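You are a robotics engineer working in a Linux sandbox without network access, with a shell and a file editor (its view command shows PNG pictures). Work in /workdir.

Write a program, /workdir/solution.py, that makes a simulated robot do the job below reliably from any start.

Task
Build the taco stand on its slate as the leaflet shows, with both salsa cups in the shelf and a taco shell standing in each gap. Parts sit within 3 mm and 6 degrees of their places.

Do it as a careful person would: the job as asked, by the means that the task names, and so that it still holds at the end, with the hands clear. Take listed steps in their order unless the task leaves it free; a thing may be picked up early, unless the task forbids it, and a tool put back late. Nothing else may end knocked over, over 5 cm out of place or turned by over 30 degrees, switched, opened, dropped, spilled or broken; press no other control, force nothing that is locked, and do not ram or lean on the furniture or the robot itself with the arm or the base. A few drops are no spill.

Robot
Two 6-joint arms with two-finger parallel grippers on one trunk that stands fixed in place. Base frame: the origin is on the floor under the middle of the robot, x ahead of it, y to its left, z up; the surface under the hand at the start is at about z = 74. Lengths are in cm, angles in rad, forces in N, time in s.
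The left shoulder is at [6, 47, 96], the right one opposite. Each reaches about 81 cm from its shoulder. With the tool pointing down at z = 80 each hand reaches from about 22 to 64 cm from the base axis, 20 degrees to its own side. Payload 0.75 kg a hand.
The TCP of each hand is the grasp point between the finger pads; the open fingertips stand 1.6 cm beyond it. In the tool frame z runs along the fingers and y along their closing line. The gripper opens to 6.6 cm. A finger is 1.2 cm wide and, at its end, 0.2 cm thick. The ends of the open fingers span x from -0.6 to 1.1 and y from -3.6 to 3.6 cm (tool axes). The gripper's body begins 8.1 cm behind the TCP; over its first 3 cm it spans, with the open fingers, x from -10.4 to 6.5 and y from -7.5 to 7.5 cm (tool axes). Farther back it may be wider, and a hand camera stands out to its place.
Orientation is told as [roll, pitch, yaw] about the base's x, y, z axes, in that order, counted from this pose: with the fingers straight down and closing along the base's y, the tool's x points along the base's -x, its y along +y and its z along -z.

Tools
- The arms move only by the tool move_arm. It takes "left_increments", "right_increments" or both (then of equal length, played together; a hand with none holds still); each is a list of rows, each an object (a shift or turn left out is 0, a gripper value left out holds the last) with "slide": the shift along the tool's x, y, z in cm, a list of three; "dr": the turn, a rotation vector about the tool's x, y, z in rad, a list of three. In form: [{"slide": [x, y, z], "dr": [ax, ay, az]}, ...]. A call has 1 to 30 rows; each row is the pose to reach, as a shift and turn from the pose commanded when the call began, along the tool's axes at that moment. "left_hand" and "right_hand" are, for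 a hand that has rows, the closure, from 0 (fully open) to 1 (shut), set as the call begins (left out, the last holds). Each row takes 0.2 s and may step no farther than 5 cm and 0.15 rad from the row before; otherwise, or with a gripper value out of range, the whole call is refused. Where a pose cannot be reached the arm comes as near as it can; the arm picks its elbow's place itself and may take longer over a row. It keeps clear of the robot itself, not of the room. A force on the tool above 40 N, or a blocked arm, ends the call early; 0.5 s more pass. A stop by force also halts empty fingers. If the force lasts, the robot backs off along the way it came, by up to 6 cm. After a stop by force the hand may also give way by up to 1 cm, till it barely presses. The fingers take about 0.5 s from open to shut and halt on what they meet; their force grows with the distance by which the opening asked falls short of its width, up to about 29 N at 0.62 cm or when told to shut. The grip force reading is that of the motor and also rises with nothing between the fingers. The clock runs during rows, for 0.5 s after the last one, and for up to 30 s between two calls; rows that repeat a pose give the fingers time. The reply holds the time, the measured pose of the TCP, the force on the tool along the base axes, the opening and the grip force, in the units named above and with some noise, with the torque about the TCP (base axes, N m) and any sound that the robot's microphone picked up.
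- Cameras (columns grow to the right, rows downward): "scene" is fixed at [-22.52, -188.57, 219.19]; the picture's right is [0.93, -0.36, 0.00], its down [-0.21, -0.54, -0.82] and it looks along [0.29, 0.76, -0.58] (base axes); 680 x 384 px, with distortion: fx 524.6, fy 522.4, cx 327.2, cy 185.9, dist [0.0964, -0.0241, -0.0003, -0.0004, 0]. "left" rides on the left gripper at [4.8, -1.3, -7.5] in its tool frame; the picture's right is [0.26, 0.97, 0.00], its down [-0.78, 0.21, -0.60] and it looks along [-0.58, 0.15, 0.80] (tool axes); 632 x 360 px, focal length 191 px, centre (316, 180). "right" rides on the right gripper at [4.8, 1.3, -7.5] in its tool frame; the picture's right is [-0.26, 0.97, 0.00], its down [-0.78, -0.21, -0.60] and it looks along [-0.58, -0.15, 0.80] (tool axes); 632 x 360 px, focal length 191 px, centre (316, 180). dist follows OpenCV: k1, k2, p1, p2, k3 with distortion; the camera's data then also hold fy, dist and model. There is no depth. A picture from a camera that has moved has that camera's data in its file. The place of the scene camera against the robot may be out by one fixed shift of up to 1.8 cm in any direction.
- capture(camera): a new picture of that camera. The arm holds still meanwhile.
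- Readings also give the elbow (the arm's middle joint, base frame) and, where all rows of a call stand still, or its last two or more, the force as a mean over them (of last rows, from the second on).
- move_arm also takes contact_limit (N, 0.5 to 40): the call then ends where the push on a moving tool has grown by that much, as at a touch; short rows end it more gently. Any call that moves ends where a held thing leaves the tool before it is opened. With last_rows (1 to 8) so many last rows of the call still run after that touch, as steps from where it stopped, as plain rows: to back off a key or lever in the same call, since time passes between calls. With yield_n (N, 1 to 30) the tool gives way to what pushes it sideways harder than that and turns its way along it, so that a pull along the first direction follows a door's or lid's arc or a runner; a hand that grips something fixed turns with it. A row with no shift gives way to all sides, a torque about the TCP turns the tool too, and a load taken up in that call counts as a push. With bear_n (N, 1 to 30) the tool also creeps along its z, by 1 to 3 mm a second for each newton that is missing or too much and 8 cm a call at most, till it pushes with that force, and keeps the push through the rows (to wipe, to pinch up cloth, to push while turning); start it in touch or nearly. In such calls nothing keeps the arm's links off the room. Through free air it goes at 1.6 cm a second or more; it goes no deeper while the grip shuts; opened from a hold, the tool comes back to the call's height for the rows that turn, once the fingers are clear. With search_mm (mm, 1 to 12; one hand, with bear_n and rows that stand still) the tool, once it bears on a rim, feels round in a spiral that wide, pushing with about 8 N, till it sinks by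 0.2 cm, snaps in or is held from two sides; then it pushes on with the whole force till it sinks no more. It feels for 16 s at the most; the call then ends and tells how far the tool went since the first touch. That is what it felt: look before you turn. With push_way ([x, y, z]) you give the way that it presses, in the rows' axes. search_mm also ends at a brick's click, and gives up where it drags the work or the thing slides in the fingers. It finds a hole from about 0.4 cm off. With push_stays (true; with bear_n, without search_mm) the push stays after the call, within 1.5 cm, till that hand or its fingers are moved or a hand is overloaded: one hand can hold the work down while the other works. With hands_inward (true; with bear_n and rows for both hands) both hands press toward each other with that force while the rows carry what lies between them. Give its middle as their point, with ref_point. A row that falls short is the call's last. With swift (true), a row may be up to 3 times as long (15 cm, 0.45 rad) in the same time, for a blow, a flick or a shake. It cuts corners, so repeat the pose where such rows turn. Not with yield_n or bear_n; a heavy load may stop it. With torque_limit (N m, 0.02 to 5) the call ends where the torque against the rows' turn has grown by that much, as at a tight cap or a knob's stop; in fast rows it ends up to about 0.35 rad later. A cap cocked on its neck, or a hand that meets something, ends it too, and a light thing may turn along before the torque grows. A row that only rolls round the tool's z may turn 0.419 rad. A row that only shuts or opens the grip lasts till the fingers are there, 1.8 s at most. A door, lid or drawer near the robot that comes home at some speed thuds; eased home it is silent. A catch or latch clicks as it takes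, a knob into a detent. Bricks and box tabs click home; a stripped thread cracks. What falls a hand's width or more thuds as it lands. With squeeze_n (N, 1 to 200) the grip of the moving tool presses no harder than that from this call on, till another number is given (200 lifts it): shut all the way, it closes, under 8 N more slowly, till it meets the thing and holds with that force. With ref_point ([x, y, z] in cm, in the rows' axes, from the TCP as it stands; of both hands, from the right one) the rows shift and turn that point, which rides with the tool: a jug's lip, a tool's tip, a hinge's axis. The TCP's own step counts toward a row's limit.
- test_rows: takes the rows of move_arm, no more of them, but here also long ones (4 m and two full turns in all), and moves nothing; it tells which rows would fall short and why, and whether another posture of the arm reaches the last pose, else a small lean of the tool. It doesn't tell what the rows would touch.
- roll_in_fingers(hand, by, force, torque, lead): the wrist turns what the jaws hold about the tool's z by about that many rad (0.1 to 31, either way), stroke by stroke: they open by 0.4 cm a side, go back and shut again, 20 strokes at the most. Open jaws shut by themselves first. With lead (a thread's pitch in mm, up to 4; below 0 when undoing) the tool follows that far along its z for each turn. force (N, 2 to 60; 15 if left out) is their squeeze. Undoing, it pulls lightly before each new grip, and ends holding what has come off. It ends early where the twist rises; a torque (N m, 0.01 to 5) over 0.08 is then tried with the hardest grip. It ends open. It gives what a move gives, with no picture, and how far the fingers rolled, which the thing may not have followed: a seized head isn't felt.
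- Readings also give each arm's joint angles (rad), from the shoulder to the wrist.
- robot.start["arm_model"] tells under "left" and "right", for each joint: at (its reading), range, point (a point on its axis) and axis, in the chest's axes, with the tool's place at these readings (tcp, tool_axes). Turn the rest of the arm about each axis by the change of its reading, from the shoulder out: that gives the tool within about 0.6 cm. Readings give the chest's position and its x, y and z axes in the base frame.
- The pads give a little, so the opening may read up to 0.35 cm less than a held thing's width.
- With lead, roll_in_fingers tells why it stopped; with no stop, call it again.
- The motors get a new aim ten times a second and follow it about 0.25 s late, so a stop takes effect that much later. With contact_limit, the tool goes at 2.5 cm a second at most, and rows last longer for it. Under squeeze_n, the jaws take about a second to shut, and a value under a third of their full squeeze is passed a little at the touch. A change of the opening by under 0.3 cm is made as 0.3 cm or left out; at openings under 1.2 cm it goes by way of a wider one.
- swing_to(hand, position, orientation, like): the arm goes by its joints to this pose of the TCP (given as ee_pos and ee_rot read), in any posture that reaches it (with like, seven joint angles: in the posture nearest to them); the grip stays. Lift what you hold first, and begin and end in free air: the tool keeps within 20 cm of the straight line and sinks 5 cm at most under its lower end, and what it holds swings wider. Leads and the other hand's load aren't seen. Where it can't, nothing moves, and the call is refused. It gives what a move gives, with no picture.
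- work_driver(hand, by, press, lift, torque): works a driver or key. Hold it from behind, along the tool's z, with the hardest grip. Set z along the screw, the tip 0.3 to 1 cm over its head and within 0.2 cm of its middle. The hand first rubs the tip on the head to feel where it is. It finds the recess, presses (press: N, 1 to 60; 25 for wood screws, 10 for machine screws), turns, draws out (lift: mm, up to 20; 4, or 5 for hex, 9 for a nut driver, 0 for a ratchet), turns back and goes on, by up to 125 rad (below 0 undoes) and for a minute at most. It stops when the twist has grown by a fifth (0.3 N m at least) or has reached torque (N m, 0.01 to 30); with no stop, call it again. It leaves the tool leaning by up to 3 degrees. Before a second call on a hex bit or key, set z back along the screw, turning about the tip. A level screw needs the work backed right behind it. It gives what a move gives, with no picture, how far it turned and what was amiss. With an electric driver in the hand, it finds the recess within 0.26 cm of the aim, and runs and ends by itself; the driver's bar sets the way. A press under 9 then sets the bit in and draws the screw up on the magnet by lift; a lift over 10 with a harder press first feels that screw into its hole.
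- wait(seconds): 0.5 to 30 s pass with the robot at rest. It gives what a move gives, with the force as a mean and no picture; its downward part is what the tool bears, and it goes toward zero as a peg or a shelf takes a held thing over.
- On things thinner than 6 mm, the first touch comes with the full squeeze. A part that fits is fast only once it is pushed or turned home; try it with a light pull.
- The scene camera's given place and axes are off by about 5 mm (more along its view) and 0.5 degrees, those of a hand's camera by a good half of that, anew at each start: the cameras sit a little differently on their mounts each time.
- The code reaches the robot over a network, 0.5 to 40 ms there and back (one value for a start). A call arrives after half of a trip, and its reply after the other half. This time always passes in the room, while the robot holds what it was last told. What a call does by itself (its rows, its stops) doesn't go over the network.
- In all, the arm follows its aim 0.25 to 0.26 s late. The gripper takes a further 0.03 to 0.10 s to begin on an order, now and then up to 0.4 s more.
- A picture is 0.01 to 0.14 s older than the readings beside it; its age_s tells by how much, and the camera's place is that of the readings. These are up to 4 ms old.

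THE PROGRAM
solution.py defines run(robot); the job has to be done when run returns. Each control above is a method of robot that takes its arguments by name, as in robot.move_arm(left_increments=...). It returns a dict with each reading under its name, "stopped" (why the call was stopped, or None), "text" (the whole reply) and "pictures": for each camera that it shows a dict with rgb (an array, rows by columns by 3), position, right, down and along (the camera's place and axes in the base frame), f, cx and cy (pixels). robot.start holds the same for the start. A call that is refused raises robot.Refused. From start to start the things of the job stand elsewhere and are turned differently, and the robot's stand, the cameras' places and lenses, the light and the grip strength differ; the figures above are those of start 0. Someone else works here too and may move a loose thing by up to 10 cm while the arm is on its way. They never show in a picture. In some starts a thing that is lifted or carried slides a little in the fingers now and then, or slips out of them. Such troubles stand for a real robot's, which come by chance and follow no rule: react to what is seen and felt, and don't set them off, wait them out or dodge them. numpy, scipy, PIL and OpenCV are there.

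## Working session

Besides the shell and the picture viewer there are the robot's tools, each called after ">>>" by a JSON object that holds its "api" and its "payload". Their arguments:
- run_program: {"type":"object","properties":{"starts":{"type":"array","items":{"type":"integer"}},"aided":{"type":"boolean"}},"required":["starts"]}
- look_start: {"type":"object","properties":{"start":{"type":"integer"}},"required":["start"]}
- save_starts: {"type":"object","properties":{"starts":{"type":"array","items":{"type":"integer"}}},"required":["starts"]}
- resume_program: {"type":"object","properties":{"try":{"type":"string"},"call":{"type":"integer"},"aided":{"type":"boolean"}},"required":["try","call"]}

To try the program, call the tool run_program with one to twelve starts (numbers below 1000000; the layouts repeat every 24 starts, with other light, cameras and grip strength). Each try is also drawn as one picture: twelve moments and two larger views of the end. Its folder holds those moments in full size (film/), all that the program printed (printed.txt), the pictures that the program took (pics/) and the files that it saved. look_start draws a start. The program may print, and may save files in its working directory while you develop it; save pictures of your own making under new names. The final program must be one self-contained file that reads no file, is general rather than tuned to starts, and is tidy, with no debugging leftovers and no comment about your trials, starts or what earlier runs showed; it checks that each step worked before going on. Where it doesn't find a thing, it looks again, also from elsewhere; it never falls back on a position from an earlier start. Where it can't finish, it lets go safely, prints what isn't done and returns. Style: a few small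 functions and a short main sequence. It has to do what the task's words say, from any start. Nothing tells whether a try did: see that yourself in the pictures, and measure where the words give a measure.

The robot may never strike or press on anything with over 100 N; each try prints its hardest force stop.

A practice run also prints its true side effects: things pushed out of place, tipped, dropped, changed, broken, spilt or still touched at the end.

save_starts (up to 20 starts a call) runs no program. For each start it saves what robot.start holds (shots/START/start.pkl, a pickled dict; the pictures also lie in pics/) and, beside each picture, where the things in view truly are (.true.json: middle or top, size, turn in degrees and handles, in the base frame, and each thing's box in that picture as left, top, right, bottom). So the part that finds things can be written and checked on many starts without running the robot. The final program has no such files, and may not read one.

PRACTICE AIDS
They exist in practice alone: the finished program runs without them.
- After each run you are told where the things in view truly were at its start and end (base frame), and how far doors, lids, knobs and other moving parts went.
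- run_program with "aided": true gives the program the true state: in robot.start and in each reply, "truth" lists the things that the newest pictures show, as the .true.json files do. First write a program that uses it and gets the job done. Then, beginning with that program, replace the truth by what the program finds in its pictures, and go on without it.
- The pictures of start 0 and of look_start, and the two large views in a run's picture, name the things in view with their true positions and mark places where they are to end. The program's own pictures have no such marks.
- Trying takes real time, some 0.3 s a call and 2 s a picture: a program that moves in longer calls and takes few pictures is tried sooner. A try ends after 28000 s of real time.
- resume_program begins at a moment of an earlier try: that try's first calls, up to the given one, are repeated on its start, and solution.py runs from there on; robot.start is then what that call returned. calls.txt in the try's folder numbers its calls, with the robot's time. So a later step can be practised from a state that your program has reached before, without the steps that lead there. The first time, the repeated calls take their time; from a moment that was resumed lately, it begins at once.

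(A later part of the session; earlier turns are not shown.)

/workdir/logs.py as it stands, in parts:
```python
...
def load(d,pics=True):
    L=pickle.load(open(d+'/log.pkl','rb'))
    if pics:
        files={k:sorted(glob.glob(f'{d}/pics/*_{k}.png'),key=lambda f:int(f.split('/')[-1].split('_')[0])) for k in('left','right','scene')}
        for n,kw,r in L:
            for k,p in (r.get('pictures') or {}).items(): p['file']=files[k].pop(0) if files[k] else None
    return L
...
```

```bash
cd /workdir && cat src/g_plan.py src/h_seats.py src/i_skills.py src/z_main.py devlog.py
```

```text
# ---------------------------------------------------------------- choosing how to hold and to watch

Grasp = namedtuple("Grasp", "pose cost tipping")
Hold = namedtuple("Hold", "cost hand grasp pose part")
Jaws = namedtuple("Jaws", "width gap squeeze")
JAWS = {"rail": Jaws(0.8, 2.2, 200), "divider": Jaws(0.6, 1.9, 200), "shelf": Jaws(5.6, FULL_OPENING, 200),
        "cup": Jaws(4.15, 5.6, 12), "shell": Jaws(0.18, 1.6, 200)}
HAND_OVER_COST = 2.5


def pinch(x, z, tilt, flip):
    """The tool with its fingertips at x, z, closing along y and leaning toward x."""
    return shift(x, 0, z) @ turn("y", tilt) @ turn("z", flip) @ TOOL_DOWN @ shift(*-FINGER_TIP)


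def grasps_of(kind):
    """The ways to hold a part, as tool poses in its frame."""
    for tilt, flip in product(np.array([-62, -52, -42, -30, -15, 0, 15, 30, 42, 52, 62]) * DEG, (0, np.pi)):
        sin, cos, cost = np.sin(tilt), np.cos(tilt), 0.6 * tilt ** 2
        if kind == "rail":
            for x in (-10.5, -6, -1.5, 0.75, 3, 7.5):
                yield Grasp(pinch(x - 0.8 * sin / cos, 1.35 + 0.3 * abs(sin), tilt, flip), cost + 0.02 * x * x, 0)
        elif kind == "divider":
            for x in (0, -2.2, 2.2):
                yield Grasp(pinch(x + 1.6 * sin, 2.9 + 1.2 * cos, tilt, flip), cost + 0.1 * abs(x) + 3 * (abs(x + 1.6 * sin) > 2.5), 0)
        elif kind == "shelf":
            for x in (0, -2.2, 2.2, -3.8, 3.8, -5.5, 5.5):
                yield Grasp(pinch(x - 0.8 * sin / cos, -0.6 + 0.35 * abs(sin), tilt, flip), cost + 0.02 * x * x, 0)
        elif kind == "cup" and tilt >= 0:
            for heading in np.arange(0, 360, 20) * DEG:
                yield Grasp(turn("z", heading) @ pinch(-0.9 * sin, 4.85 - cos + 0.2 * sin, tilt, flip), cost, 0)
        elif kind == "shell":
            for heading, (x, z), tipping in product((0, np.pi), ((0, 4.75), (-1.8, 4.5), (1.8, 4.5), (-3, 3.6), (3, 3.6)), (0, 0.2, 0.38, -0.25)):
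                wall = turn("z", heading) @ shift(y=0.09 - SHELL_FOOT) @ turn("x", SHELL_LEAN)
                yield Grasp(wall @ pinch(x, z, tilt, flip), cost + 0.15 * abs(x) + 12 * abs(tipping), tipping)


def clear_of_itself(kind, grasp):
    return min(hull.distance(apply(inverse(grasp.pose), SHAPES[kind].points)).min() for hull in PALM) > 0.5


GRASPS = {kind: [grasp for grasp in grasps_of(kind) if clear_of_itself(kind, grasp)] for kind in JAWS}


def approach_of(pose, grasp):
    """The tool just before it shuts. A shell out of reach is met aslant and tips into line in the jaws."""
    if not grasp.tipping:
        return pose @ grasp.pose
    pivot = shift(*FINGER_TIP) @ shift(z=-0.7)
    along = grasp.pose[:3, :3].T @ np.cross(grasp.pose[:3, 3] * [0, 1, 0], [0, 0, -1])
    return pose @ grasp.pose @ pivot @ from_twist([0, 0, 0, *(unit(along) * grasp.tipping)]) @ inverse(pivot)


def backed(tool, distance, upward=0.5):
    """Drawn back, partly upward and for the rest along the fingers."""
    return shift(z=upward * distance) @ tool @ shift(z=(upward - 1) * distance)


def crowding(room, hand, tool, opening):
    hulls = hand.hulls(hand.solve(tool), opening)
    tips, rest = room.clearance(hulls[0:4:2], 0.8), room.clearance(hulls[1:4:2] + hulls[4:], 2.0)
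    return 2 * (0.8 - tips) + 0.6 * (2.0 - rest) if tips > 0.15 and rest > 0.6 else np.inf


def holds_of(part, poses, grasps, room, opening):
    """Each hand's ways to hold the part in one of these poses."""
    holds = []
    for hand, pose, grasp in product(part.world.hands, poses, grasps):
        tool = approach_of(pose, grasp)
        cost = grasp.cost + hand.strain(tool)
        if cost < np.inf and hand.strain(backed(tool, 4), 0.02) + hand.strain(shift(z=3) @ tool, 0.02) < np.inf:
            cost += crowding(room, hand, tool, opening)
            if cost < np.inf and crowding(room, hand, backed(tool, 3), opening) < np.inf:
                holds.append(Hold(cost, hand, grasp, pose, part))
    return holds


def release_gap(kind):
    return min(max(JAWS[kind].width + 0.9, 1.25), FULL_OPENING)


def same_places(kind, seat):
    turns = {"rail": [0], "cup": np.arange(0, 360, 40) * DEG}.get(kind, [0, np.pi])
    return [seat @ turn("z", angle) for angle in turns]


def meeting_place(giver, given, taker, taken, part):
    """The part's pose in mid-air at which it passes best between these two grasps, or None."""
    gap, far_up = JAWS[part.kind].gap, shift(60, 0, 150)
    if Room([], gripper_hulls(far_up @ given, gap)).clearance(gripper_hulls(far_up @ taken, gap)) < 1.3:
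        return None
    things, places = Room([thing for thing in part.world.things if thing is not part]), []
    for x, y, z, yaw in product((34, 42), (-7, 0, 7), (88, 94), np.arange(0, 360, 20) * DEG):
        pose = shift(x, y, z) @ turn("z", yaw) @ shift(*-SHAPES[part.kind].middle * [0, 0, 0.5])
        cost = giver.strain(pose @ given, 0.15)
        if cost < np.inf:
            places.append((cost + taker.strain(pose @ taken, 0.15) + 0.02 * (z + abs(y)), pose))
    for cost, pose in sorted(places, key=lambda place: place[0])[:20]:
        hulls = [hand.hulls(hand.solve(pose @ grasp), gap) for hand, grasp in ((giver, given), (taker, taken))]
        if (cost < np.inf and things.clearance(hulls[0] + hulls[1] + [(part.shape.hull, pose)]) > 2
                and Room([], hulls[0]).clearance(hulls[1]) > 1.2
                and giver.strain(pose @ given @ shift(z=-7)) + taker.strain(pose @ taken @ shift(z=-7)) < np.inf):
            return pose
    return None


def choose_route(picks, places):
    """The best pair of holds for taking and for setting, with the meeting place if the part has to change hands."""
    picks, places = ({(hold.hand.side, *hold.grasp.pose.ravel()): hold for hold in sorted(holds, key=lambda hold: -hold.cost)}
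                     for holds in (picks, places))
    pairs = [(pick, places[key]) for key, pick in picks.items() if key in places]
    pairs += [(pick, place) for pick, place in product(picks.values(), places.values())
              if pick.hand is not place.hand and pick.grasp.pose[:3, 2] @ place.grasp.pose[:3, 2] < 0.35]
    for pick, place in sorted(pairs, key=lambda pair: pair[0].cost + pair[1].cost + HAND_OVER_COST * (pair[0].hand is not pair[1].hand)):
        if pick.hand is place.hand:
            return pick, place, None
        meeting = meeting_place(pick.hand, pick.grasp.pose, place.hand, place.grasp.pose, pick.part)
        if meeting is not None:
            return pick, place, meeting
    return None


def plan(parts, seat):
    """Chooses one of the parts and its route to the seat."""
    things, kind = parts[0].world.things, parts[0].kind
    straight = [grasp for grasp in GRASPS[kind] if not grasp.tipping]
    places = holds_of(parts[0], same_places(kind, seat), straight, Room([thing for thing in things if thing not in parts]), release_gap(kind))
    for grasps in (straight, GRASPS[kind]):
        picks = [hold for part in parts for hold in holds_of(
            part, [part.pose()], grasps, Room([thing for thing in things if thing is not part]), JAWS[kind].gap)]
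        route = choose_route(picks, places)
        if route:
            return route
    raise Trouble(f"no way to hold the {kind} reaches its place")


def watching_pose(hand, part, seat, stand, tools):
    """Where this hand's camera tells most about the part above its seat, clear of the other hand at these poses."""
    worker, target = hand.other, apply(seat, np.array([0, 0, 1.5]))
    hulls = [worker.hulls(worker.solve(worker.within_reach(tool)), JAWS[part.kind].gap) for tool in tools]
    held = (part.shape, tools[0] @ part.local)
    room = Room([thing for thing in hand.world.things if thing is not part], sum(hulls, [(part.shape.hull, held[1])]))
    bodies, prior = [thing.body() for thing in stand], np.linalg.inv(spread(0.3, 0.15, 0.3, 2, 2, 1))
    corners = np.array([adjoint(shift(*-corner))[:3] for corner in part.shape.corners * [1, 1, 0]])
    best, least = None, np.inf
    for distance, rise, heading in product((19, 25, 33), np.array([28, 42, 58]) * DEG, np.arange(70, 291, 20) * DEG):
        tool = hand.aimed(target + distance * np.array([np.cos(rise) * np.cos(heading), np.cos(rise) * np.sin(heading), np.sin(rise)]), target)
        if hand.strain(tool) == np.inf or room.clearance(hand.hulls(hand.solve(tool), FULL_OPENING), 3) < 2.5:
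            continue
        camera, doubt = tool @ hand.camera.local, 0
        hiding = [(hull, T, 0.3) for hull, T in gripper_hulls(tool, FULL_OPENING)[:4] + hulls[0]]
        for targets in ([held], bodies[:1] if part.kind == "rail" else bodies):
            J = edge_jacobian(camera, seat, visible_edges(camera, targets, bodies + [held], hiding))
            doubt = doubt + np.linalg.inv(0.3 * J.T @ J + 0.01 * prior)
        doubt = np.linalg.inv(np.linalg.inv(doubt) + prior)
        cost = np.sqrt(np.einsum("kij,jl,kil", corners, doubt, corners)) * (1 + 0.1 * hand.strain(tool))
        if cost < least:
            best, least = tool, cost
    return best


# ---------------------------------------------------------------- the stand

RAIL_FOOT = SLATE_TOP - GROOVE_DEPTH
DECK_LEVEL = RAIL_FOOT + RAIL_TOP
SEATS = ([("rail", shift(0, y, RAIL_FOOT)) for y in (GROOVE_Y, -GROOVE_Y)]
         + [("divider", shift(x, 0, DECK_LEVEL - 2 * SLOT_DEPTH) @ turn("z", 90 * DEG)) for x in SLOTS]
         + [("shelf", shift(TAB_X, 0, DECK_LEVEL) @ turn("z", 90 * DEG))]
         + [("cup", shift(TAB_X, y, SLATE_TOP)) for y in (HOLE_X, -HOLE_X)]
         + [("shell", shift(x, 0, DECK_LEVEL) @ turn("z", 90 * DEG)) for x in (SLOTS[:-1] + SLOTS[1:]) / 2])


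# ---------------------------------------------------------------- looking

SURVEY = {"left": [((38, 8, 104), (50, 4)), ((31, 10, 106), (27, 8)), ((34, 26, 108), (26, 26)),
                   ((38, 26, 107), (42, 26)), ((44, 28, 107), (56, 28))],
          "right": [((38, -12, 105), (50, -8)), ((34, -14, 108), (27, -14)), ((34, -46, 108), (26, -46)),
                    ((40, -44, 107), (42, -44)), ((48, -52, 107), (57, -52)), ((47, -26, 107), (59, -26))]}
GRIP_DOUBT = spread(0.15, 0.03, 0.15, 0.5, 2, 0.5)
SLIP_DOUBT = spread(0.25, 0.02, 0.25, 0.3, 3, 0.3)
NUDGE_DOUBT = spread(0.25, 0.25, 0.02, 0.3, 0.3, 2)


def tour(world, offset):
    """Pictures of the whole table."""
    views = []
    for hand in world.hands:
        for eye, target in SURVEY[hand.side]:
            hand.travel(hand.within_reach(hand.aimed(np.add(eye, offset), (*target, TABLE_Z))))
            views.append(hand.photograph())
            views[-1].find_fingers()
        hand.travel(hand.home)
    return views


def look(hands, things):
    views = [hand.photograph() for hand in hands]
    for view in views:
        view.hand.tool.loosen(PLAY_DOUBT)
        view.settle()
        view.study(things)
    note('look', *(f"| {v.hand.side[0]} " + ' '.join(f'{t.kind[:3]}{m.quality:.2f}/{m.count}' for t, m in v.matches.items() if m) for v in views))  # dev
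    dev_views(views)  # dev
    return views


def in_jaws(part, doubt):
    """A doubt about the part's place in the jaws, told in the part's frame."""
    A = adjoint(inverse(part.local))
    return A @ doubt @ A.T


def watch_load(hand, hands, things, slip=1.0):
    """Measures anew how the part sits in the jaws."""
    for scale in (slip, 12):
        hand.load.loosen(scale * in_jaws(hand.load, SLIP_DOUBT))
        if any(view.shows(hand.load) for view in look(hands, things + [hand.load])):
            return
    raise Trouble(f"the {hand.load.kind} is not seen in the {hand.side} hand")


def neighbours(part):
    return [thing for thing in part.world.things if thing.kind != "leaflet" and thing is not part
            and distance_between(thing.pose(), part.pose()) < 10 + thing.shape.radius]


# ---------------------------------------------------------------- handling

def shut_on(hand, part, grasp):
    """Shuts the jaws, which centre the part between them."""
    jaws = JAWS[part.kind]
    off = to_twist(inverse(approach_of(part.pose(), grasp)) @ hand.tool.pose())
    hand.grip(0, jaws.squeeze)
    note('shut', part.kind, hand.side, 'off', off[:3], off[3:] / DEG, 'width', hand.opening, 'F', hand.force)  # dev
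    if not -0.45 < hand.opening - jaws.width < 0.3:
        raise Trouble(f"the jaws did not shut on the {part.kind}")
    part.reset(hand.tool, inverse(grasp.pose @ from_twist(off * [1, 0, 1, 0, 1, 0])), np.zeros((6, 6)))
    part.loosen(in_jaws(part, GRIP_DOUBT))
    hand.load = part


def pick_up(hold):
    hand, part = hold.hand, hold.part
    hand.other.travel(hand.other.home)
    hand.travel(hand.within_reach(backed(approach_of(part.pose(), hold.grasp), 8)))
    part.loosen(NUDGE_DOUBT)
    for distance in (4, 0):
        if not look([hand], neighbours(part) + [part])[0].shows(part):
            raise Trouble(f"the {part.kind} is not where it was")
        if distance:
            hand.grip(JAWS[part.kind].gap)
        hand.settle(backed(approach_of(part.pose(), hold.grasp), distance), 0.25)
    shut_on(hand, part, hold.grasp)
    hand.glide([shift(z=3) @ hand.tool.pose()], 0.7)
    watch_load(hand, [hand], [])


def hand_over(giver, hold, meeting):
    taker, part = hold.hand, giver.load
    giver.travel(meeting @ inverse(part.local))
    taker.travel(part.pose() @ hold.grasp.pose @ shift(z=-8))
    watch_load(giver, [giver, taker], [])
    taker.grip(JAWS[part.kind].gap)
    taker.settle(part.pose() @ hold.grasp.pose @ shift(z=-4), 0.25)
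    watch_load(giver, [giver, taker], [], 0.05)
    taker.settle(part.pose() @ hold.grasp.pose, 0.2)
    shut_on(taker, part, hold.grasp)
    giver.load = None
    giver.grip(JAWS[part.kind].gap)
    giver.glide([giver.tool.pose() @ shift(z=-6)])
    watch_load(taker, [taker, giver], [])
    giver.travel(giver.home)
    giver.grip(FULL_OPENING)


# ---------------------------------------------------------------- setting a part in

HOVER = {"rail": 1.3, "divider": 3.1, "shelf": 1.3, "cup": 4.0, "shell": 0.8}
ENTRY = {"rail": GROOVE_DEPTH, "divider": SLOT_DEPTH, "shelf": TAB_TOP - RAIL_TOP, "cup": 0.3, "shell": 0.3}
SWEEPS = {"rail": [(0, 1, 0)], "shelf": [(1, 0, 0)]}


class Fitting:
    """Brings a held part into its seat on the slate."""

    def __init__(self, hand, slate, seat):
        self.hand, self.part, self.slate, self.seat = hand, hand.load, slate, seat
        self.stand = [slate] + [thing for thing in slate.world.things if thing.parent is slate]
        self.feet = self.part.shape.corners[::2] * [0.5 if self.part.kind != "rail" else 1, 1, 0]
        self.eyes = [hand]

    def tool_for(self, height):
        return self.slate.pose() @ self.seat @ shift(z=height) @ inverse(self.part.local)

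    def offset(self):
        return inverse(self.slate.pose() @ self.seat) @ self.part.pose()

    def heights(self):
        return apply(self.offset(), self.feet)[:, 2]

    def watch(self, slip):
        watch_load(self.hand, self.eyes, self.stand, slip)
        note('  off', self.offset()[:3, 3], to_twist(self.offset())[3:] / DEG, dev_true(self))  # dev

    def arrive(self):
        hover, watcher = HOVER[self.part.kind], self.hand.other
        self.hand.travel(self.hand.within_reach(self.tool_for(hover + 3)))
        tools = [self.tool_for(hover), self.tool_for(hover + 3), self.tool_for(0), backed(self.tool_for(0), 6)]
        pose = watching_pose(watcher, self.part, self.slate.pose() @ self.seat, self.stand, tools)
        if pose is not None:
            watcher.travel(pose)
            self.eyes = [watcher, self.hand]
        self.watch(1)

    def line_up(self):
        for _ in range(3):
            self.hand.glide([self.tool_for(HOVER[self.part.kind])], 0.6)
            self.watch(0.03)
            if norm((apply(self.offset(), self.feet) - self.feet)[:, :2]).max() < 0.22:
                return

    def press(self, height, width):
        """Bears down toward this height and sweeps from side to side, so that the part finds its way."""
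        pose, joints = self.slate.pose() @ self.seat, self.hand.solve(self.tool_for(height))
        path = [joints]
        for way in SWEEPS.get(self.part.kind, [(1, 0, 0), (0, 1, 0)]) if width else []:
            path += [self.hand.nudged(joints, apply(pose, self.feet), pose[:3, :3] @ way * side) for side in (width, -width, 0)]
        self.hand.follow(path, 0.1 if width else 0.25, free=False)
        note('  press %.2f w %.2f' % (height, width), self.offset()[:3, 3], to_twist(self.offset())[3:] / DEG, 'F', self.hand.force)  # dev

    def press_home(self):
        self.press(ENTRY[self.part.kind] - 0.35, 0)
        stalls, height = int(self.heights().mean() > ENTRY[self.part.kind] - 0.17), self.heights().mean()
        while height > (0.22 if stalls else 0.06) and stalls < 4:
            self.press(max(height - (0.45 if stalls else 0.6), -0.2), 0.06 + 0.08 * stalls if stalls else 0)
            stalls, height = stalls + 1 if height - self.heights().mean() < 0.25 else 0, self.heights().mean()
        self.hand.ease()

    def is_home(self):
        twist = to_twist(self.offset())
        return norm(twist[:2]) < 0.22 and self.heights().max() < 0.3 and norm(twist[3:5]) < 4 * DEG

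    def let_go(self):
        self.hand.load = None
        self.part.attach(self.slate, spread(0.12, 0.12, 0.15, 1.5, 1, 1))
        self.slate.loosen(spread(0.05, 0.05, 0, 0, 0, 0.15))
        self.hand.grip(release_gap(self.part.kind))
        self.hand.glide([backed(self.hand.tool.pose(), 4)], 0.8)

    def fit(self):
        self.arrive()
        for _ in range(4):
            self.line_up()
            self.press_home()
            self.watch(0.3)
            if self.is_home():
                break
        else:
            raise Trouble(f"the {self.part.kind} does not go in")
        self.let_go()
        views = look(self.eyes, self.stand + [self.part])
        note('DONE', self.part.kind, self.offset()[:3, 3], to_twist(self.offset())[3:] / DEG, dev_true(self))  # dev
        if not (any(view.shows(self.part) for view in views) and self.is_home()):
            raise Trouble(f"the {self.part.kind} does not sit right")


def install(world, kind, seat):
    slate = world.all("slate")[0]
    pick, place, meeting = plan([part for part in world.all(kind) if part.parent is not slate], slate.pose() @ seat)
    seat = inverse(slate.pose()) @ place.pose
    note('PLAN', kind, pick.hand.side, '%.1f' % pick.cost, place.hand.side, '%.1f' % place.cost, pick.part.pose()[:3, 3], 'tilt', [int(np.degrees(np.arccos(-h.grasp.pose[2, 2]))) for h in (pick, place)])  # dev
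    pick_up(pick)
    if meeting is not None:
        hand_over(pick.hand, place, meeting)
    Fitting(place.hand, slate, seat).fit()
    place.hand.travel(place.hand.home)
    place.hand.grip(FULL_OPENING)


def run(robot):
    world = World()
    hands = [Hand(robot, world, side) for side in ("left", "right")]
    hands[1].travel(hands[1].home)
    views = []
    for offset in ((0, 0, 0), (3, -5, -2)):
        views += tour(world, offset)
        missing = take_stock(Survey(views))
        for hand in hands:
            hand.read(hand.reply)
        note('missing', missing, dev_check(world))  # dev
        if not missing:
            break
    for kind, seat in SEATS[:LIMIT]:
        install(world, kind, seat)


# ================= development wrapper (not part of the final program)
import pickle, time, traceback
LIMIT = 14
class Recorder:
    def __init__(s, robot):
        s.robot, s.Refused, s.log, s.t0, s.notes, s.views = robot, robot.Refused, [], time.time(), [], []
        s.start = s.last = robot.start; s.truth = robot.start.get('truth'); s.log.append(('start', {}, s.pack(robot.start))); s.now = 0; s.shots = 0; s.fresh = []
    def pack(s, r):
        r = dict(r)
        if r.get('pictures'):
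            r['pictures'] = {k: {**p, 'rgb': None} for k, p in r['pictures'].items()}
        return r
    def __getattr__(s, name):
        def call(**kw):
            r = getattr(s.robot, name)(**kw); s.log.append((name, kw, s.pack(r)))
            if r.get('truth'): s.truth = r['truth']
            s.now = r.get('time_s', s.now)
            if name != 'capture': s.last = r; s.fresh = []
            else: s.fresh = s.fresh + (r.get('truth') or [])
            if r.get('stopped'): note('STOPPED', r['stopped'])
            if 'sound' in r.get('text', ''): note('SOUND', [l for l in r['text'].split('\n') if 'sound' in l])
            return r
        return call
REC = None
OFFLINE = False
KIND = {'slate base': 'slate', 'slotted rail': 'rail', 'green divider': 'divider', 'red cup shelf': 'shelf', 'salsa cup': 'cup', 'taco shell': 'shell'}
def note(*a):
    line = ('[%d %.0fs] ' % (len(REC.log) - 1, REC.now) if REC else '') + ' '.join(' '.join(map(str, a)).split(' '))
    line = line.replace('  ', ' ').replace('  ', ' ').replace('[ ', '[')
    if REC: REC.notes.append(line)
    if OFFLINE or not REC: print(line)
def dev_views(views):
    for k, v in enumerate(views):
        REC.views.append((len(REC.log) - len(views) + k, v.camera, [(t.kind, t.pose(), v.matches[t] and v.matches[t].quality) for t in v.matches], [(h.tool.pose(), h.opening) for h in v.world.hands]))
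def dev_true(f):
    S = [t for t in REC.fresh if t['name'] == 'slate base']; P = [t for t in REC.fresh if KIND.get(t['name']) == f.part.kind]
    if not S or not P: return ''
    T = shift(*S[0]['centre'][:2], 74) @ turn('z', S[0]['yaw'] * DEG); T = T @ turn('z', np.pi * (T[1, 0] > 0)) @ f.seat
    mid = apply(f.offset(), f.part.shape.middle)
    t = min(P, key=lambda t: norm(apply(inverse(T), np.array(t['centre'])) - mid)); p = apply(inverse(T), np.array(t['centre']))
    return 'TRUE %s err %s tilt %s' % (p - f.part.shape.middle, mid - p, t['tilt'])
def dev_check(world):
    T = {(t['name'], tuple(t['centre'])) for n, kw, r in REC.log for t in r.get('truth') or []}; out = []
    for t in world.things:
        c = [norm(apply(t.pose(), t.shape.middle) - p) for n, p in T if KIND.get(n) == t.kind]
        if c: out.append((round(float(min(c)), 1), t.kind))
    return max(out, default='')
_run = run
def run(robot):
    global REC
    np.set_printoptions(precision=2, suppress=True, linewidth=200)
    REC = Recorder(robot)
    try: _run(REC)
    except Exception: print(traceback.format_exc().strip().split('\n')[-1][:200]); note(traceback.format_exc())
    print('calls', len(REC.log), 'wall %.0f sim %.0f' % (time.time() - REC.t0, REC.now), 'done', sum('DONE' in n for n in REC.notes))
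    if not OFFLINE:
        with open('log.pkl', 'wb') as f: pickle.dump(REC.log, f)
        with open('views.pkl', 'wb') as f: pickle.dump(REC.views, f)
        with open('notes.txt', 'w') as f: f.write('\n'.join(REC.notes) + '\n')
```

```bash
cd /workdir && cut -c1-210 runs/010_start48/notes.txt | grep -v '\] look' | head -120; ls runs/010_start48 runs/010_start48/film; cat logs.py
```

```text
[25 40s] missing [] (0.7, 'shell')
[25 40s] PLAN rail right 0.1 right 1.0 [32.31 -11.56 74.6 ] tilt [14, 14]
[32 60s] shut rail right off [0.1 0.02 -0.04] [-0.25 -0.15 -0.17] width 0.73 F [1.4 0.2 -0.3]
[38 72s] off [-0.21 0.07 4.43] [0.37 0.45 -0.07] TRUE [-0.27 0.1 4.4 ] err [0.08 -0.04 0.03] tilt 1
[41 75s] off [0.14 -0.02 1.38] [-0.07 0.21 0.25] TRUE [0.07 -0.02 1.4 ] err [0.07 -0. -0.02] tilt 0
[42 77s] press 0.45 w 0.00 [-0.04 0. 0.42] [-0.19 0.16 0.1 ] F [-8.1 -5.7 0.3]
[43 78s] press -0.18 w 0.00 [-0.04 -0.02 0.03] [-0.18 0.16 0.1 ] F [-2.2 -3.1 4.6]
[46 78s] off [0.03 0. 0.24] [-0.16 0.02 0.17] TRUE [-0.05 0.06 0.2 ] err [0.08 -0.05 0.04] tilt 0
[50 83s] DONE rail [0.04 -0.15 0.09] [-1.83 0.06 0.13] TRUE [-0.05 0.06 0. ] err [0.09 -0.14 0.09] tilt 0
[52 89s] PLAN rail right 0.4 right 0.7 [28.16 -11.55 74.61] tilt [14, 14]
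[60 107s] shut rail right off [0.03 0.09 0.01] [-0.15 -0.02 -0.07] width 0.73 F [0.6 1.1 1.9]
[66 119s] off [-0.11 -0.04 4.66] [-0.32 0.48 -0.05] TRUE [-0.07 0.02 4.6 ] err [-0.01 -0.04 0.06] tilt 1
[69 122s] off [0.05 -0.1 1.29] [-0.14 0.08 0.24] TRUE [0.05 -0.06 1.2 ] err [0.01 -0.04 0.09] tilt 0
[70 124s] press 0.45 w 0.00 [-0.12 0. 0.76] [0.04 0.26 0.12] F [-2.8 -1.2 1.3]
[71 127s] press 0.31 w 0.14 [-0.08 -0.02 0.47] [-0.07 0.21 -0.02] F [0.5 1.2 2.9]
[72 128s] press -0.13 w 0.00 [-0.07 -0.01 0.09] [-0.07 0.27 0.04] F [-0.7 -0.6 1.2]
[73 129s] press -0.20 w 0.00 [-0.08 -0.02 0.07] [-0.07 0.27 0.04] F [-4.3 -4.1 1.8]
[76 129s] off [0.05 -0.02 0.07] [0.13 0.19 0.09] TRUE [0.02 0.04 -0. ] err [0.03 -0.07 0.07] tilt 0
[80 133s] DONE rail [0.06 -0.14 0.12] [-1.34 -0.1 0.07] TRUE [0.02 0.04 -0. ] err [0.03 -0.14 0.12] tilt 0
[82 139s] PLAN divider left 0.0 left 0.1 [61.26 34.13 74.6 ] tilt [14, 14]
[89 152s] shut divider left off [-0.05 -0.11 0.03] [0.27 0.24 -0.23] width 0.48 F [0.3 -0.8 0. ]
[96 169s] off [0.18 -0.02 6.31] [0.23 -0.25 0.56] TRUE [0.13 -0.04 6.2 ] err [0.04 0.01 0.11] tilt 1
[99 172s] off [0.04 0.06 3.13] [0.23 0.26 0.13] TRUE [0.01 0.03 3. ] err [0.05 0.02 0.13] tilt 0
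[100 174s] press 0.95 w 0.00 [0.19 0.03 1.41] [0.03 -0.03 -0.12] F [0.3 -0.7 6.4]
[101 179s] press 0.96 w 0.14 [0.22 0.02 1.4 ] [-0.27 -0.53 0.1 ] F [3.6 -4.2 3.6]
[102 184s] press 0.95 w 0.22 [0.31 0. 1.42] [-0.15 -0.52 -0.1 ] F [-2.9 1.8 2.6]
[104 192s] press 0.97 w 0.30 [0.26 0.02 1.38] [-0.15 -0.4 -0.1 ] F [-1.1 1.1 6.9]
[107 193s] off [0.35 -0. 1.39] [-0. 0.22 -0.12] TRUE [0.23 -0.02 1.3 ] err [0.14 0.01 0.09] tilt 0
[110 195s] off [0.21 -0.05 3.2 ] [0.02 -0.13 -0.03] TRUE [0.13 -0.04 3.1 ] err [0.08 -0.01 0.1 ] tilt 0
[113 197s] off [0.06 -0. 2.91] [0.13 0.13 -0.03] TRUE [0.01 0.03 2.8 ] err [0.06 -0.04 0.11] tilt 0
[114 199s] press 0.95 w 0.00 [0.04 0. 1.31] [-0.08 -0.02 -0.43] F [0.5 -1.5 2.6]
[115 203s] press 0.86 w 0.14 [-0.1 0.12 0.74] [0.19 0.26 -0.14] F [-3.3 2.1 1.1]
[116 204s] press 0.14 w 0.00 [-0.1 0.1 0.31] [0.19 0.38 -0.1 ] F [0.8 1. 1.6]
[117 206s] press -0.20 w 0.00 [-0.03 0.04 0.15] [0.07 0.16 -0.15] F [1.7 -1.8 6.1]
[120 206s] off [-0.04 0.09 0.15] [0.2 0.74 0.04] TRUE [-0.09 0.01 0.1 ] err [0.1 0.07 0.05] tilt 0
[124 210s] DONE divider [-0.02 0.09 0.08] [0.46 0.37 -0.31] TRUE [-0.09 0.01 0. ] err [0.09 0.06 0.08] tilt 0
[126 216s] PLAN divider left 0.0 left 0.8 [59.95 30.45 74.62] tilt [14, 14]
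[134 232s] shut divider left off [0.07 -0.08 -0.05] [0.21 0.07 -0.18] width 0.48 F [0.3 -0.5 0.9]
[141 250s] off [0.14 0.01 6.37] [-0.06 -0.48 0. ] TRUE [0.13 -0.08 6.3 ] err [-0.02 0.09 0.07] tilt 0
[144 253s] off [0.2 -0.12 3.3 ] [0.16 -0.28 0.42] TRUE [0.17 -0.27 3.3 ] err [0. 0.14 -0. ] tilt 0
[147 255s] off [0.09 -0.2 3.13] [-0.03 -0.17 -0.06] TRUE [0.08 -0.29 3.1 ] err [-0. 0.1 0.03] tilt 0
[148 257s] press 0.95 w 0.00 [0.16 0.02 1.34] [-0.29 -0.29 0.06] F [0.2 -1.9 1.3]
[149 261s] press 0.89 w 0.14 [0.24 -0.02 1.34] [-0.07 -0.46 0.12] F [0.9 -1.3 4.8]
[150 267s] press 0.89 w 0.22 [0.15 0. 1.31] [0.04 -0.46 0.03] F [-5.7 3.8 4.3]
[152 274s] press 0.86 w 0.30 [0.27 -0.08 1.32] [-0.19 -0.56 -0.04] F [0.6 -0.1 5.2]
[155 275s] off [0.23 -0.02 1.42] [0.02 0.31 0.16] TRUE [0.25 -0.15 1.3 ] err [0. 0.13 0.12] tilt 0
[158 277s] off [0.05 -0.1 2.98] [0.24 -0.26 -0.13] TRUE [0.05 -0.2 2.9 ] err [-0.01 0.09 0.08] tilt 0
[159 280s] press 0.95 w 0.00 [-0.04 -0.11 1.44] [-0.31 -0.02 0.09] F [1. -0.9 2. ]
[160 284s] press 0.99 w 0.14 [0.07 -0.16 1.27] [-0.26 -0.29 -0.14] F [-2.7 1. 4.6]
[161 289s] press 0.82 w 0.22 [-0.12 0.2 0.49] [0.23 0.23 0.15] F [-2.4 0.8 1. ]
[162 290s] press -0.11 w 0.00 [-0.04 -0.02 0.08] [-0.12 -0.15 0.12] F [0.7 -0.4 3. ]
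[163 291s] press -0.20 w 0.00 [-0.04 -0.02 0.08] [-0.12 -0.15 0.12] F [-5.3 5.6 2.5]
[166 292s] off [0.02 -0.04 0.13] [-0.05 0.07 0.06] TRUE [0.03 -0.1 0. ] err [-0. 0.06 0.13] tilt 0
[170 296s] DONE divider [0.02 0.02 0.11] [0.76 0.1 0.02] TRUE [0.03 -0.1 0. ] err [-0. 0.08 0.11] tilt 0
[172 301s] PLAN divider left 0.8 left 0.3 [56.22 19.56 74.6 ] tilt [30, 30]
[181 320s] shut divider left off [-0.07 -0.17 -0.08] [0.19 -0.08 0.13] width 0.48 F [0.4 0.8 -0.3]
[188 338s] off [0.06 0.01 6.38] [-0.02 -0.53 0.42] TRUE [0.1 -0.02 6.3 ] err [-0.07 0.03 0.08] tilt 1
[191 341s] off [0.09 0.02 3.37] [-0.15 -0.39 0.29] TRUE [0.1 -0.02 3.3 ] err [-0.03 0.04 0.07] tilt 1
[192 344s] press 0.95 w 0.00 [0.03 -0.02 1.32] [-0.1 -0.24 0.18] F [-2.7 2.7 4.7]
[193 348s] press 0.87 w 0.14 [0.13 -0.11 1.35] [0. -0.34 0.07] F [-9.5 9.2 6.1]
[194 353s] press 0.90 w 0.22 [-0.05 0.1 0.56] [0.24 0.09 -0.03] F [2.2 -3.1 1.2]
[195 354s] press -0.04 w 0.00 [0.01 0.04 0.14] [0.14 -0.07 0. ] F [-4.7 4.7 2.5]
[196 355s] press -0.20 w 0.00 [0.01 0.02 0.14] [0.13 -0.19 0.06] F [-4.4 4.6 4.9]
[199 356s] off [0.01 -0.08 0.13] [0.14 0.04 0.36] TRUE [0.12 -0.11 0. ] err [-0.11 0.02 0.13] tilt 0
[203 360s] DONE divider [0. -0.03 0.11] [0.75 -0.28 -0.13] TRUE [0.12 -0.11 0. ] err [-0.14 0.03 0.11] tilt 0
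[205 366s] PLAN divider left 2.2 left 1.5 [57.44 23.19 74.6 ] tilt [51, 51]
[217 391s] shut divider left off [0.01 0.23 0.01] [-0.05 0.09 0.04] width 0.48 F [-0.5 0. -0.9]
[223 404s] off [-0.49 -0.08 6.62] [-0.08 0.66 -0.05] TRUE [-0.44 0.02 6.5 ] err [-0.02 -0.1 0.12] tilt 0
[226 408s] off [0.09 -0.09 3.23] [0.09 -0.2 -0.11] TRUE [0.19 -0.03 3.2 ] err [-0.11 -0.07 0.03] tilt 1
[227 410s] press 0.95 w 0.00 [0.13 -0.17 1.44] [0.01 -0.5 -0.42] F [-1.7 4.4 4.5]
[228 415s] press 0.99 w 0.14 [0.14 -0.15 1.43] [0.23 -0.43 -0.54] F [-3. 4.4 5.9]
[229 421s] press 0.98 w 0.22 [0.17 -0.1 1.42] [0.18 -0.49 -0.24] F [0.1 -2.1 5.9]
[231 428s] press 0.97 w 0.30 [0.22 -0.16 1.42] [0.16 -0.76 -0.65] F [1.6 -5. 4.8]
[234 429s] off [0.31 -0.22 1.45] [0.12 -1.46 -0.67] TRUE [0.34 -0.2 1.4 ] err [-0.11 -0.03 0.04] tilt 1
[237 432s] off [-0.1 0.08 2.82] [0.06 0.34 -0.16] TRUE [-0.05 0.12 2.7 ] err [-0.04 -0.04 0.12] tilt 0
[238 434s] press 0.95 w 0.00 [-0.02 0.04 1.35] [0.28 0.05 -0.25] F [-3.8 6.8 4. ]
[239 438s] press 0.90 w 0.14 [0.08 -0.17 0.97] [-0.08 -0.25 -0.14] F [-2.4 2.2 1.4]
[240 440s] press 0.37 w 0.00 [0.03 -0.1 0.56] [-0.01 -0.25 -0.18] F [1.1 -4.1 1.9]
[241 441s] press -0.04 w 0.00 [0. -0.07 0.12] [0.09 -0.24 -0.22] F [-3.3 5.3 3.4]
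[242 442s] press -0.20 w 0.00 [0.03 -0.16 0.11] [-0.16 -0.25 -0.14] F [-6. 8.9 6.4]
[245 442s] off [0.02 -0.24 0.13] [-0.03 -0.56 -0.11] TRUE [0.12 -0.15 0. ] err [-0.14 -0.09 0.13] tilt 0
[248 445s] off [-0.08 0.11 2.67] [0.81 0.66 -0.06] TRUE [0.05 0.14 2.6 ] err [-0.08 -0.08 0.07] tilt 1
[249 448s] press 0.95 w 0.00 [-0.01 -0.1 1.18] [0.27 -0.28 -0.11] F [0.1 -0.5 1.3]
[250 452s] press 0.73 w 0.14 [-0.02 -0.07 0.65] [0.2 -0.03 -0.44] F [0.6 -2.7 1.1]
[251 453s] press 0.05 w 0.00 [-0. -0.11 0.21] [0.02 -0.16 -0.16] F [-4.3 5.8 1.5]
[252 454s] press -0.20 w 0.00 [0.02 -0.19 0.14] [-0.16 -0.28 -0.16] F [-5.9 6.1 3.4]
[255 455s] off [0.03 -0.2 0.11] [-0.23 -0.66 -0.17] TRUE [0.12 -0.15 0. ] err [-0.13 -0.04 0.1 ] tilt 0
[259 459s] DONE divider [0.03 -0.19 0.11] [0.24 -0.66 -0.44] TRUE [0.12 -0.15 0. ] err [-0.13 -0.05 0.11] tilt 0
[262 468s] PLAN divider left 1.1 right 1.5 [58.67 26.82 74.61] tilt [30, 62]
[271 485s] shut divider left off [0.01 -0.2 -0.06] [0.32 -0.01 0.08] width 0.48 F [1.3 0. -0.9]
[274 493s] STOPPED stopped in row 22 (left hand): the held thing left the tool; the commanded pose is now the measured one
[274 493s] Traceback (most recent call last):
 File "solution.py", line 1493, in run
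 try: _run(REC)
   ~~~~^^^^^
 File "solution.py", line 1438, in run
 install(world, kind, seat)
 ~~~~~~~^^^^^^^^^^^^^^^^^^^
 File "solution.py", line 1418, in install
 hand_over(pick.hand, place, meeting)
 ~~~~~~~~~^^^^^^^^^^^^^^^^^^^^^^^^^^^
 File "solution.py", line 1304, in hand_over
 giver.travel(meeting @ inverse(part.local))
 ~~~~~~~~~~~~^^^^^^^^^^^^^^^^^^^^^^^^^^^^^^^
 File "solution.py", line 877, in travel
 return self.follow(route, 2.5 if self.load else 3.5)
   ~~~~~~~~~~~^^^^^^^^^^^^^^^^^^^^^^^^^^^^^^^^^^
 File "solution.py", line 818, in follow
 self.send(commands[1:] + ([commands[-1]] * 2 + [self.led(last, 0)] if free else []))
 ~~~~~~~~~^^^^^^^^^^^^^^^^^^^^^^^^^^^^^^^^^^^^^^^^^^^^^^^^^^^^^^^^^^^^^^^^^^^^^^^^^^^
 File "solution.py", line 795, in send
 raise Trouble(f"the {self.side} arm was stopped: {reply['stopped']}")
<run_path>.Trouble: the left arm was stopped: stopped in row 22 (left hand): the held thing left the tool; the commanded pose is now the measured one

runs/010_start48:
calls.txt
film
film.png
log.pkl
notes.txt
pics
printed.txt
solution.py
views.pkl

runs/010_start48/film:
00_0s.png
01_25s.png
02_59s.png
03_78s.png
04_100s.png
05_129s.png
06_172s.png
07_220s.png
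08_277s.png
09_329s.png
10_410s.png
11_493s.png
import pickle,cv2,numpy as np,glob,re
def load(d,pics=True):
    L=pickle.load(open(d+'/log.pkl','rb'))
    if pics:
        files={k:sorted(glob.glob(f'{d}/pics/*_{k}.png'),key=lambda f:int(f.split('/')[-1].split('_')[0])) for k in('left','right','scene')}
        for n,kw,r in L:
            for k,p in (r.get('pictures') or {}).items(): p['file']=files[k].pop(0) if files[k] else None
    return L
def pic(p): return {**p,'rgb':cv2.imread(p['file'])[:,:,::-1].copy()}
def up(p): return cv2.rotate(cv2.imread(p['file']),cv2.ROTATE_180)
```

```bash
cd /workdir && tail -32 runs/010_start53/notes.txt | grep -v '^ ' | cut -c1-230; grep -n "PLAN\|DONE" runs/010_start53/notes.txt | cut -c1-200; echo; grep -v '^ ' runs/010_start55/notes.txt | tail -14 | cut -c1-230; tail -8 runs/010_start48/calls.txt | cut -c1-300; cat runs/010_start48/printed.txt | tail -20 | cut -c1-400
```

```text
[314 570s] press 0.95 w 0.00 [-0.03 -0.15 1.43] [-0.22 0.17 0.33] F [-3.6 -2. 7. ]
[315 574s] press 0.98 w 0.14 [-0.09 -0.25 1.45] [-0.43 0.45 0.13] F [-3.5 -4.7 6.2]
[316 579s] press 1.00 w 0.22 [-0.06 -0.27 1.42] [-0.14 0.51 0.37] F [-1.1 0.9 6.8]
[318 586s] press 0.97 w 0.30 [-0.07 -0.27 1.41] [-0.17 0.79 0.64] F [-0.8 2.1 7.9]
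[321 587s] look | l sla0.67/72 div0.61/102 div0.51/83 div0.75/73 | r sla0.59/111 rai0.60/75 rai0.56/173 div0.60/106 div0.60/91 div0.57/89 div0.72/89 div0.52/148
[321 587s] off [-0.06 -0.28 1.33] [-0.02 0.63 0.59] TRUE [-0.1 -0.25 1.3 ] err [0.08 -0.03 0.03] tilt 0
[324 590s] look | l sla0.63/78 div0.67/104 div0.72/116 div0.53/83 | r sla0.61/111 rai0.58/159 rai0.38/27 div0.59/147 div0.60/81 div0.58/83 div0.58/78 div0.72/80
[324 590s] off [-0.15 0.12 3.06] [0.17 -0.39 0.13] TRUE [-0.2 0.15 3. ] err [0.03 -0.04 0.06] tilt 0
[325 592s] press 0.95 w 0.00 [-0.64 -0.47 2.74] [-0.78 1.34 0.53] F [-5.1 -7.3 15.7]
[326 597s] press 2.29 w 0.14 [-0.07 -0.2 2.76] [-0.44 0.26 0.34] F [1.4 1.9 -2.5]
[327 602s] press 2.31 w 0.22 [-0.01 0.01 2.19] [0.08 -0.14 0.12] F [0.6 0.5 1.1]
[328 604s] press 1.59 w 0.00 [-0.04 0.05 1.67] [0.42 0.08 0.23] F [-1.1 -3.2 2.2]
[329 605s] press 1.07 w 0.00 [-0.14 -0.15 1.47] [-0.09 0.35 0.37] F [-1.6 -1.1 3.1]
[330 609s] press 1.02 w 0.14 [-0.1 -0.2 1.43] [-0.12 0.52 0.29] F [-0.8 1.8 5.5]
[331 614s] press 0.98 w 0.22 [-0.05 -0.31 1.38] [-0.27 0.35 0.18] F [-1.1 0.3 5.1]
[333 622s] press 0.93 w 0.30 [-0.02 -0.4 1.37] [-0.41 0.57 0.35] F [-1.1 1.3 8.3]
[336 622s] look | l sla0.67/71 div0.62/104 div0.51/82 div0.74/74 | r sla0.60/107 rai0.59/73 rai0.58/178 div0.60/103 div0.62/90 div0.56/88 div0.56/146 div0.72/86
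[336 622s] off [-0.03 -0.41 1.33] [-0.24 -0.03 0.2 ] TRUE [-0.1 -0.35 1.3 ] err [0.07 -0.04 0.03] tilt 0
[336 622s] Traceback (most recent call last):
<run_path>.Trouble: the divider does not go in

2:[25 39s] PLAN rail right 0.2 right 1.0 [30.11 1.94 74.63] tilt [14, 14]
16:[52 84s] DONE rail [-0.08 0.01 0.05] [0.63 0.03 0.05] TRUE [-0.1 -0. 0. ] err [0.02 -0.02 0.05] tilt 0
17:[54 90s] PLAN rail right 0.4 right 0.8 [25.84 2.15 74.63] tilt [14, 14]
43:[95 146s] DONE rail [-0.08 0.02 0.07] [0.12 0.05 0.21] TRUE [-0.1 -0. -0. ] err [0.02 0.02 0.07] tilt 0
44:[97 152s] PLAN divider left 0.0 left 0.0 [50.59 37.67 74.59] tilt [0, 0]
60:[125 200s] DONE divider [-0.01 -0.16 0.06] [-0.51 0.38 -0.73] TRUE [-0.1 -0.05 -0. ] err [0.11 -0.08 0.06] tilt 0
61:[127 207s] PLAN divider left 0.0 left 0.0 [49.57 30.06 74.61] tilt [14, 14]
76:[155 253s] DONE divider [0.02 0.18 0.08] [0.4 -0.28 -0.31] TRUE [0.1 -0.05 -0. ] err [-0.09 0.21 0.08] tilt 0
77:[157 258s] PLAN divider left 0.0 left 0.1 [48.59 22.42 74.61] tilt [14, 14]
96:[191 319s] DONE divider [0. -0.02 0.13] [0.55 -0.33 -0.4 ] TRUE [0. -0.05 -0. ] err [-0.02 -0. 0.13] tilt 0
97:[193 327s] PLAN divider left 1.0 left 0.4 [49.08 26.22 74.6 ] tilt [41, 41]
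127:[241 420s] DONE divider [-0.01 -0.1 0.1 ] [-0.02 -0.28 -0.43] TRUE [-0. -0.05 0. ] err [-0.03 -0.05 0.1 ] tilt 0
128:[243 428s] PLAN divider left 1.7 right 0.3 [50.07 33.85 74.61] tilt [51, 41]

[44 82s] press -0.20 w 0.00 [-0.12 0.14 0.16] [0.3 0.32 -0.18] F [-0.8 -0.5 2.7]
[47 83s] look | l sla0.73/190 rai0.53/242 | r sla0.75/108 rai0.48/249
[47 83s] off [-0.08 0. 0.14] [0.07 0.04 -0.05] TRUE [-0.06 0. 0.1 ] err [-0.02 -0. 0.04] tilt 0
[51 87s] look | l sla0.75/193 rai0.50/152 | r sla0.58/161 rai0.43/290
[51 87s] DONE rail [-0.07 -0.02 0. ] [-0.66 0.08 0.23] TRUE [-0.06 0. 0. ] err [-0.01 -0. 0. ] tilt 0
[53 93s] PLAN rail right 0.4 right 1.1 [28.49 -9.05 74.58] tilt [14, 14]
[56 103s] look | r rai0.57/197 rai0.50/155 sla0.58/107
[59 106s] look | r rai0.48/180 rai0.59/140 sla0.55/94
[61 111s] shut rail right off [0.14 0.04 0.05] [-0.1 -0. -0.03] width 0.73 F [-0.8 -0.1 -0.7]
[63 114s] look | r rai0.27/264
[64 114s] look | r rai0.26/254
[64 114s] Traceback (most recent call last):
<run_path>.Trouble: the rail is not seen in the right hand

267 479.1 s move_arm
268 480.6 s move_arm
269 480.6 s capture
270 483.2 s move_arm
271 485.1 s move_arm
272 487.9 s move_arm
273 487.9 s capture
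274 492.7 s move_arm
<run_path>.Trouble: the left arm was stopped: stopped in row 22 (left hand): the held thing left the tool; the commanded pose is now the measured one
calls 275 wall 697 sim 493 done 6
```

```bash
cd /workdir && python - <<'E'
import pickle
L=pickle.load(open('runs/010_start48/log.pkl','rb'))
for i in range(270,275):
    n,kw,r=L[i]
    print(i,n,{k:(v if not k.endswith('increments') else len(v)) for k,v in kw.items()})
    if n=='move_arm': print(r['text'][:1200])
E
```

```text
270 move_arm {'left_increments': 10}
time_s: 483.2
left_ee_pos: [57.09, 26.9, 80.2]
left_ee_rot: [-0.033, -0.529, -0.295]
left_wrist_force: [2.0, -0.1, -0.2]
left_ft_torque: [0.03, 0.14, 0.0]
left_gripper_width: 1.89
left_gripper_force: 0.0
left_joint angles: [0.379, 0.614, 0.0, 1.67, -0.03, 0.328, 0.101]
left_elbow: [26.6, 38.79, 117.09]
right_ee_pos: [32.57, -37.95, 101.27]
right_ee_rot: [0.009, -0.291, -0.026]
right_wrist_force: [0.9, -0.1, -0.1]
right_ft_torque: [-0.01, 0.08, 0.0]
right_gripper_width: 6.57
right_gripper_force: 0.1
right_joint angles: [0.407, -0.421, 0.0, 2.173, -0.124, 1.124, 0.469]
right_elbow: [-0.28, -49.68, 125.8]
left joints allow a turn about the tool's z of: [3.142, -2.967]
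chest position: [-0.01, -0.0, 95.99]
chest axes: [[1.0, 0.0, 0.0], [0.0, 1.0, 0.0], [0.0, 0.0, 1.0]]
271 move_arm {'left_increments': 6, 'squeeze_n': 200, 'left_hand': 1.0}
time_s: 485.1
left_ee_pos: [57.08, 26.79, 80.18]
left_ee_rot: [-0.039, -0.529, -0.29]
left_wrist_force: [1.3, 0.0, -0.9]
left_mean force: [0.28, 0.07, -0.14]
left_ft_torque: [0.05, 0.04, -0.01]
left_gripper_width: 0.48
left_gripper_force: 33.0
left_joint angles: [0.379, 0.614, 0.0, 1.67, -0.017, 0.328, 0.093]
left_elbow: [26.6, 38.79, 117.09]
right_ee_pos: [32.57, -37.95, 101.27]
right_ee_rot: [0.009, -0.291, -0.026]
right_wrist_force: [0.5, -0.4, -0.4]
right_mean force: [0.84, 0.0, 0.37]
right_ft_torque: [0.0, 0.06, -0.02]
right_gripper_width: 6.57
right_gripper_force: 0.0
right_joint angles: [0.407, -0.421, 0.0, 2.173, -0.124, 1.122, 0.469]
right_elbow: [-0.28, -49.68, 125.8]
left joints allow a turn about the tool's z of: [3.142, -2.967]
chest position: [-0.01, -0.0, 95.99]
chest axes: [[1.0, 0.0, 0.0], [0.0, 1.0, 0.0], [0.0, 0.0, 1.0]]
272 move_arm {'left_increments': 11}
time_s: 487.9
left_ee_pos: [57.13, 26.59, 83.08]
left_ee_rot: [-0.045, -0.527, -0.292]
left_wrist_force: [3.4, -0.8, 0.0]
left_ft_torque: [0.04, 0.17, 0.01]
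left_gripper_width: 0.48
left_gripper_force: 33.1
left_joint angles: [0.379, 0.559, 0.0, 1.653, 0.002, 0.401, 0.073]
left_elbow: [25.5, 39.19, 118.3]
right_ee_pos: [32.56, -37.95, 101.27]
right_ee_rot: [0.009, -0.291, -0.026]
right_wrist_force: [-0.1, 0.2, 0.2]
right_ft_torque: [0.03, 0.05, 0.01]
right_gripper_width: 6.57
right_gripper_force: 0.1
right_joint angles: [0.407, -0.421, 0.0, 2.173, -0.124, 1.122, 0.469]
right_elbow: [-0.28, -49.68, 125.8]
left joints allow a turn about the tool's z of: [3.142, -2.967]
chest position: [-0.01, -0.0, 95.99]
chest axes: [[1.0, 0.0, 0.0], [0.0, 1.0, 0.0], [0.0, 0.0, 1.0]]
273 capture {'camera': 'left'}
274 move_arm {'left_increments': 26}
time_s: 492.7
left_ee_pos: [33.58, 1.45, 93.32]
left_ee_rot: [-0.036, -0.555, -1.368]
left_wrist_force: [1.4, -0.9, 2.2]
left_ft_torque: [0.09, 0.07, 0.0]
left_gripper_width: 0.0
left_gripper_force: 25.4
left_joint angles: [0.93, 0.36, 0.0, 1.611, 0.401, 0.714, -0.691]
left_elbow: [15.6, 34.1, 122.01]
right_ee_pos: [32.56, -37.94, 101.27]
right_ee_rot: [0.009, -0.293, -0.024]
right_wrist_force: [0.8, 0.2, 0.6]
right_ft_torque: [-0.02, 0.04, -0.01]
right_gripper_width: 6.57
right_gripper_force: 0.0
right_joint angles: [0.408, -0.422, 0.0, 2.175, -0.124, 1.122, 0.469]
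right_elbow: [-0.28, -49.68, 125.8]
left joints allow a turn about the tool's z of: [2.269, -3.665]
chest position: [-0.01, -0.0, 95.99]
chest axes: [[1.0, 0.0, 0.0], [0.0, 1.0, 0.0], [0.0, 0.0, 1.0]]
heard: thud
stopped in row 22 (left hand): the held thing left the tool; the commanded pose is now the measured one
```

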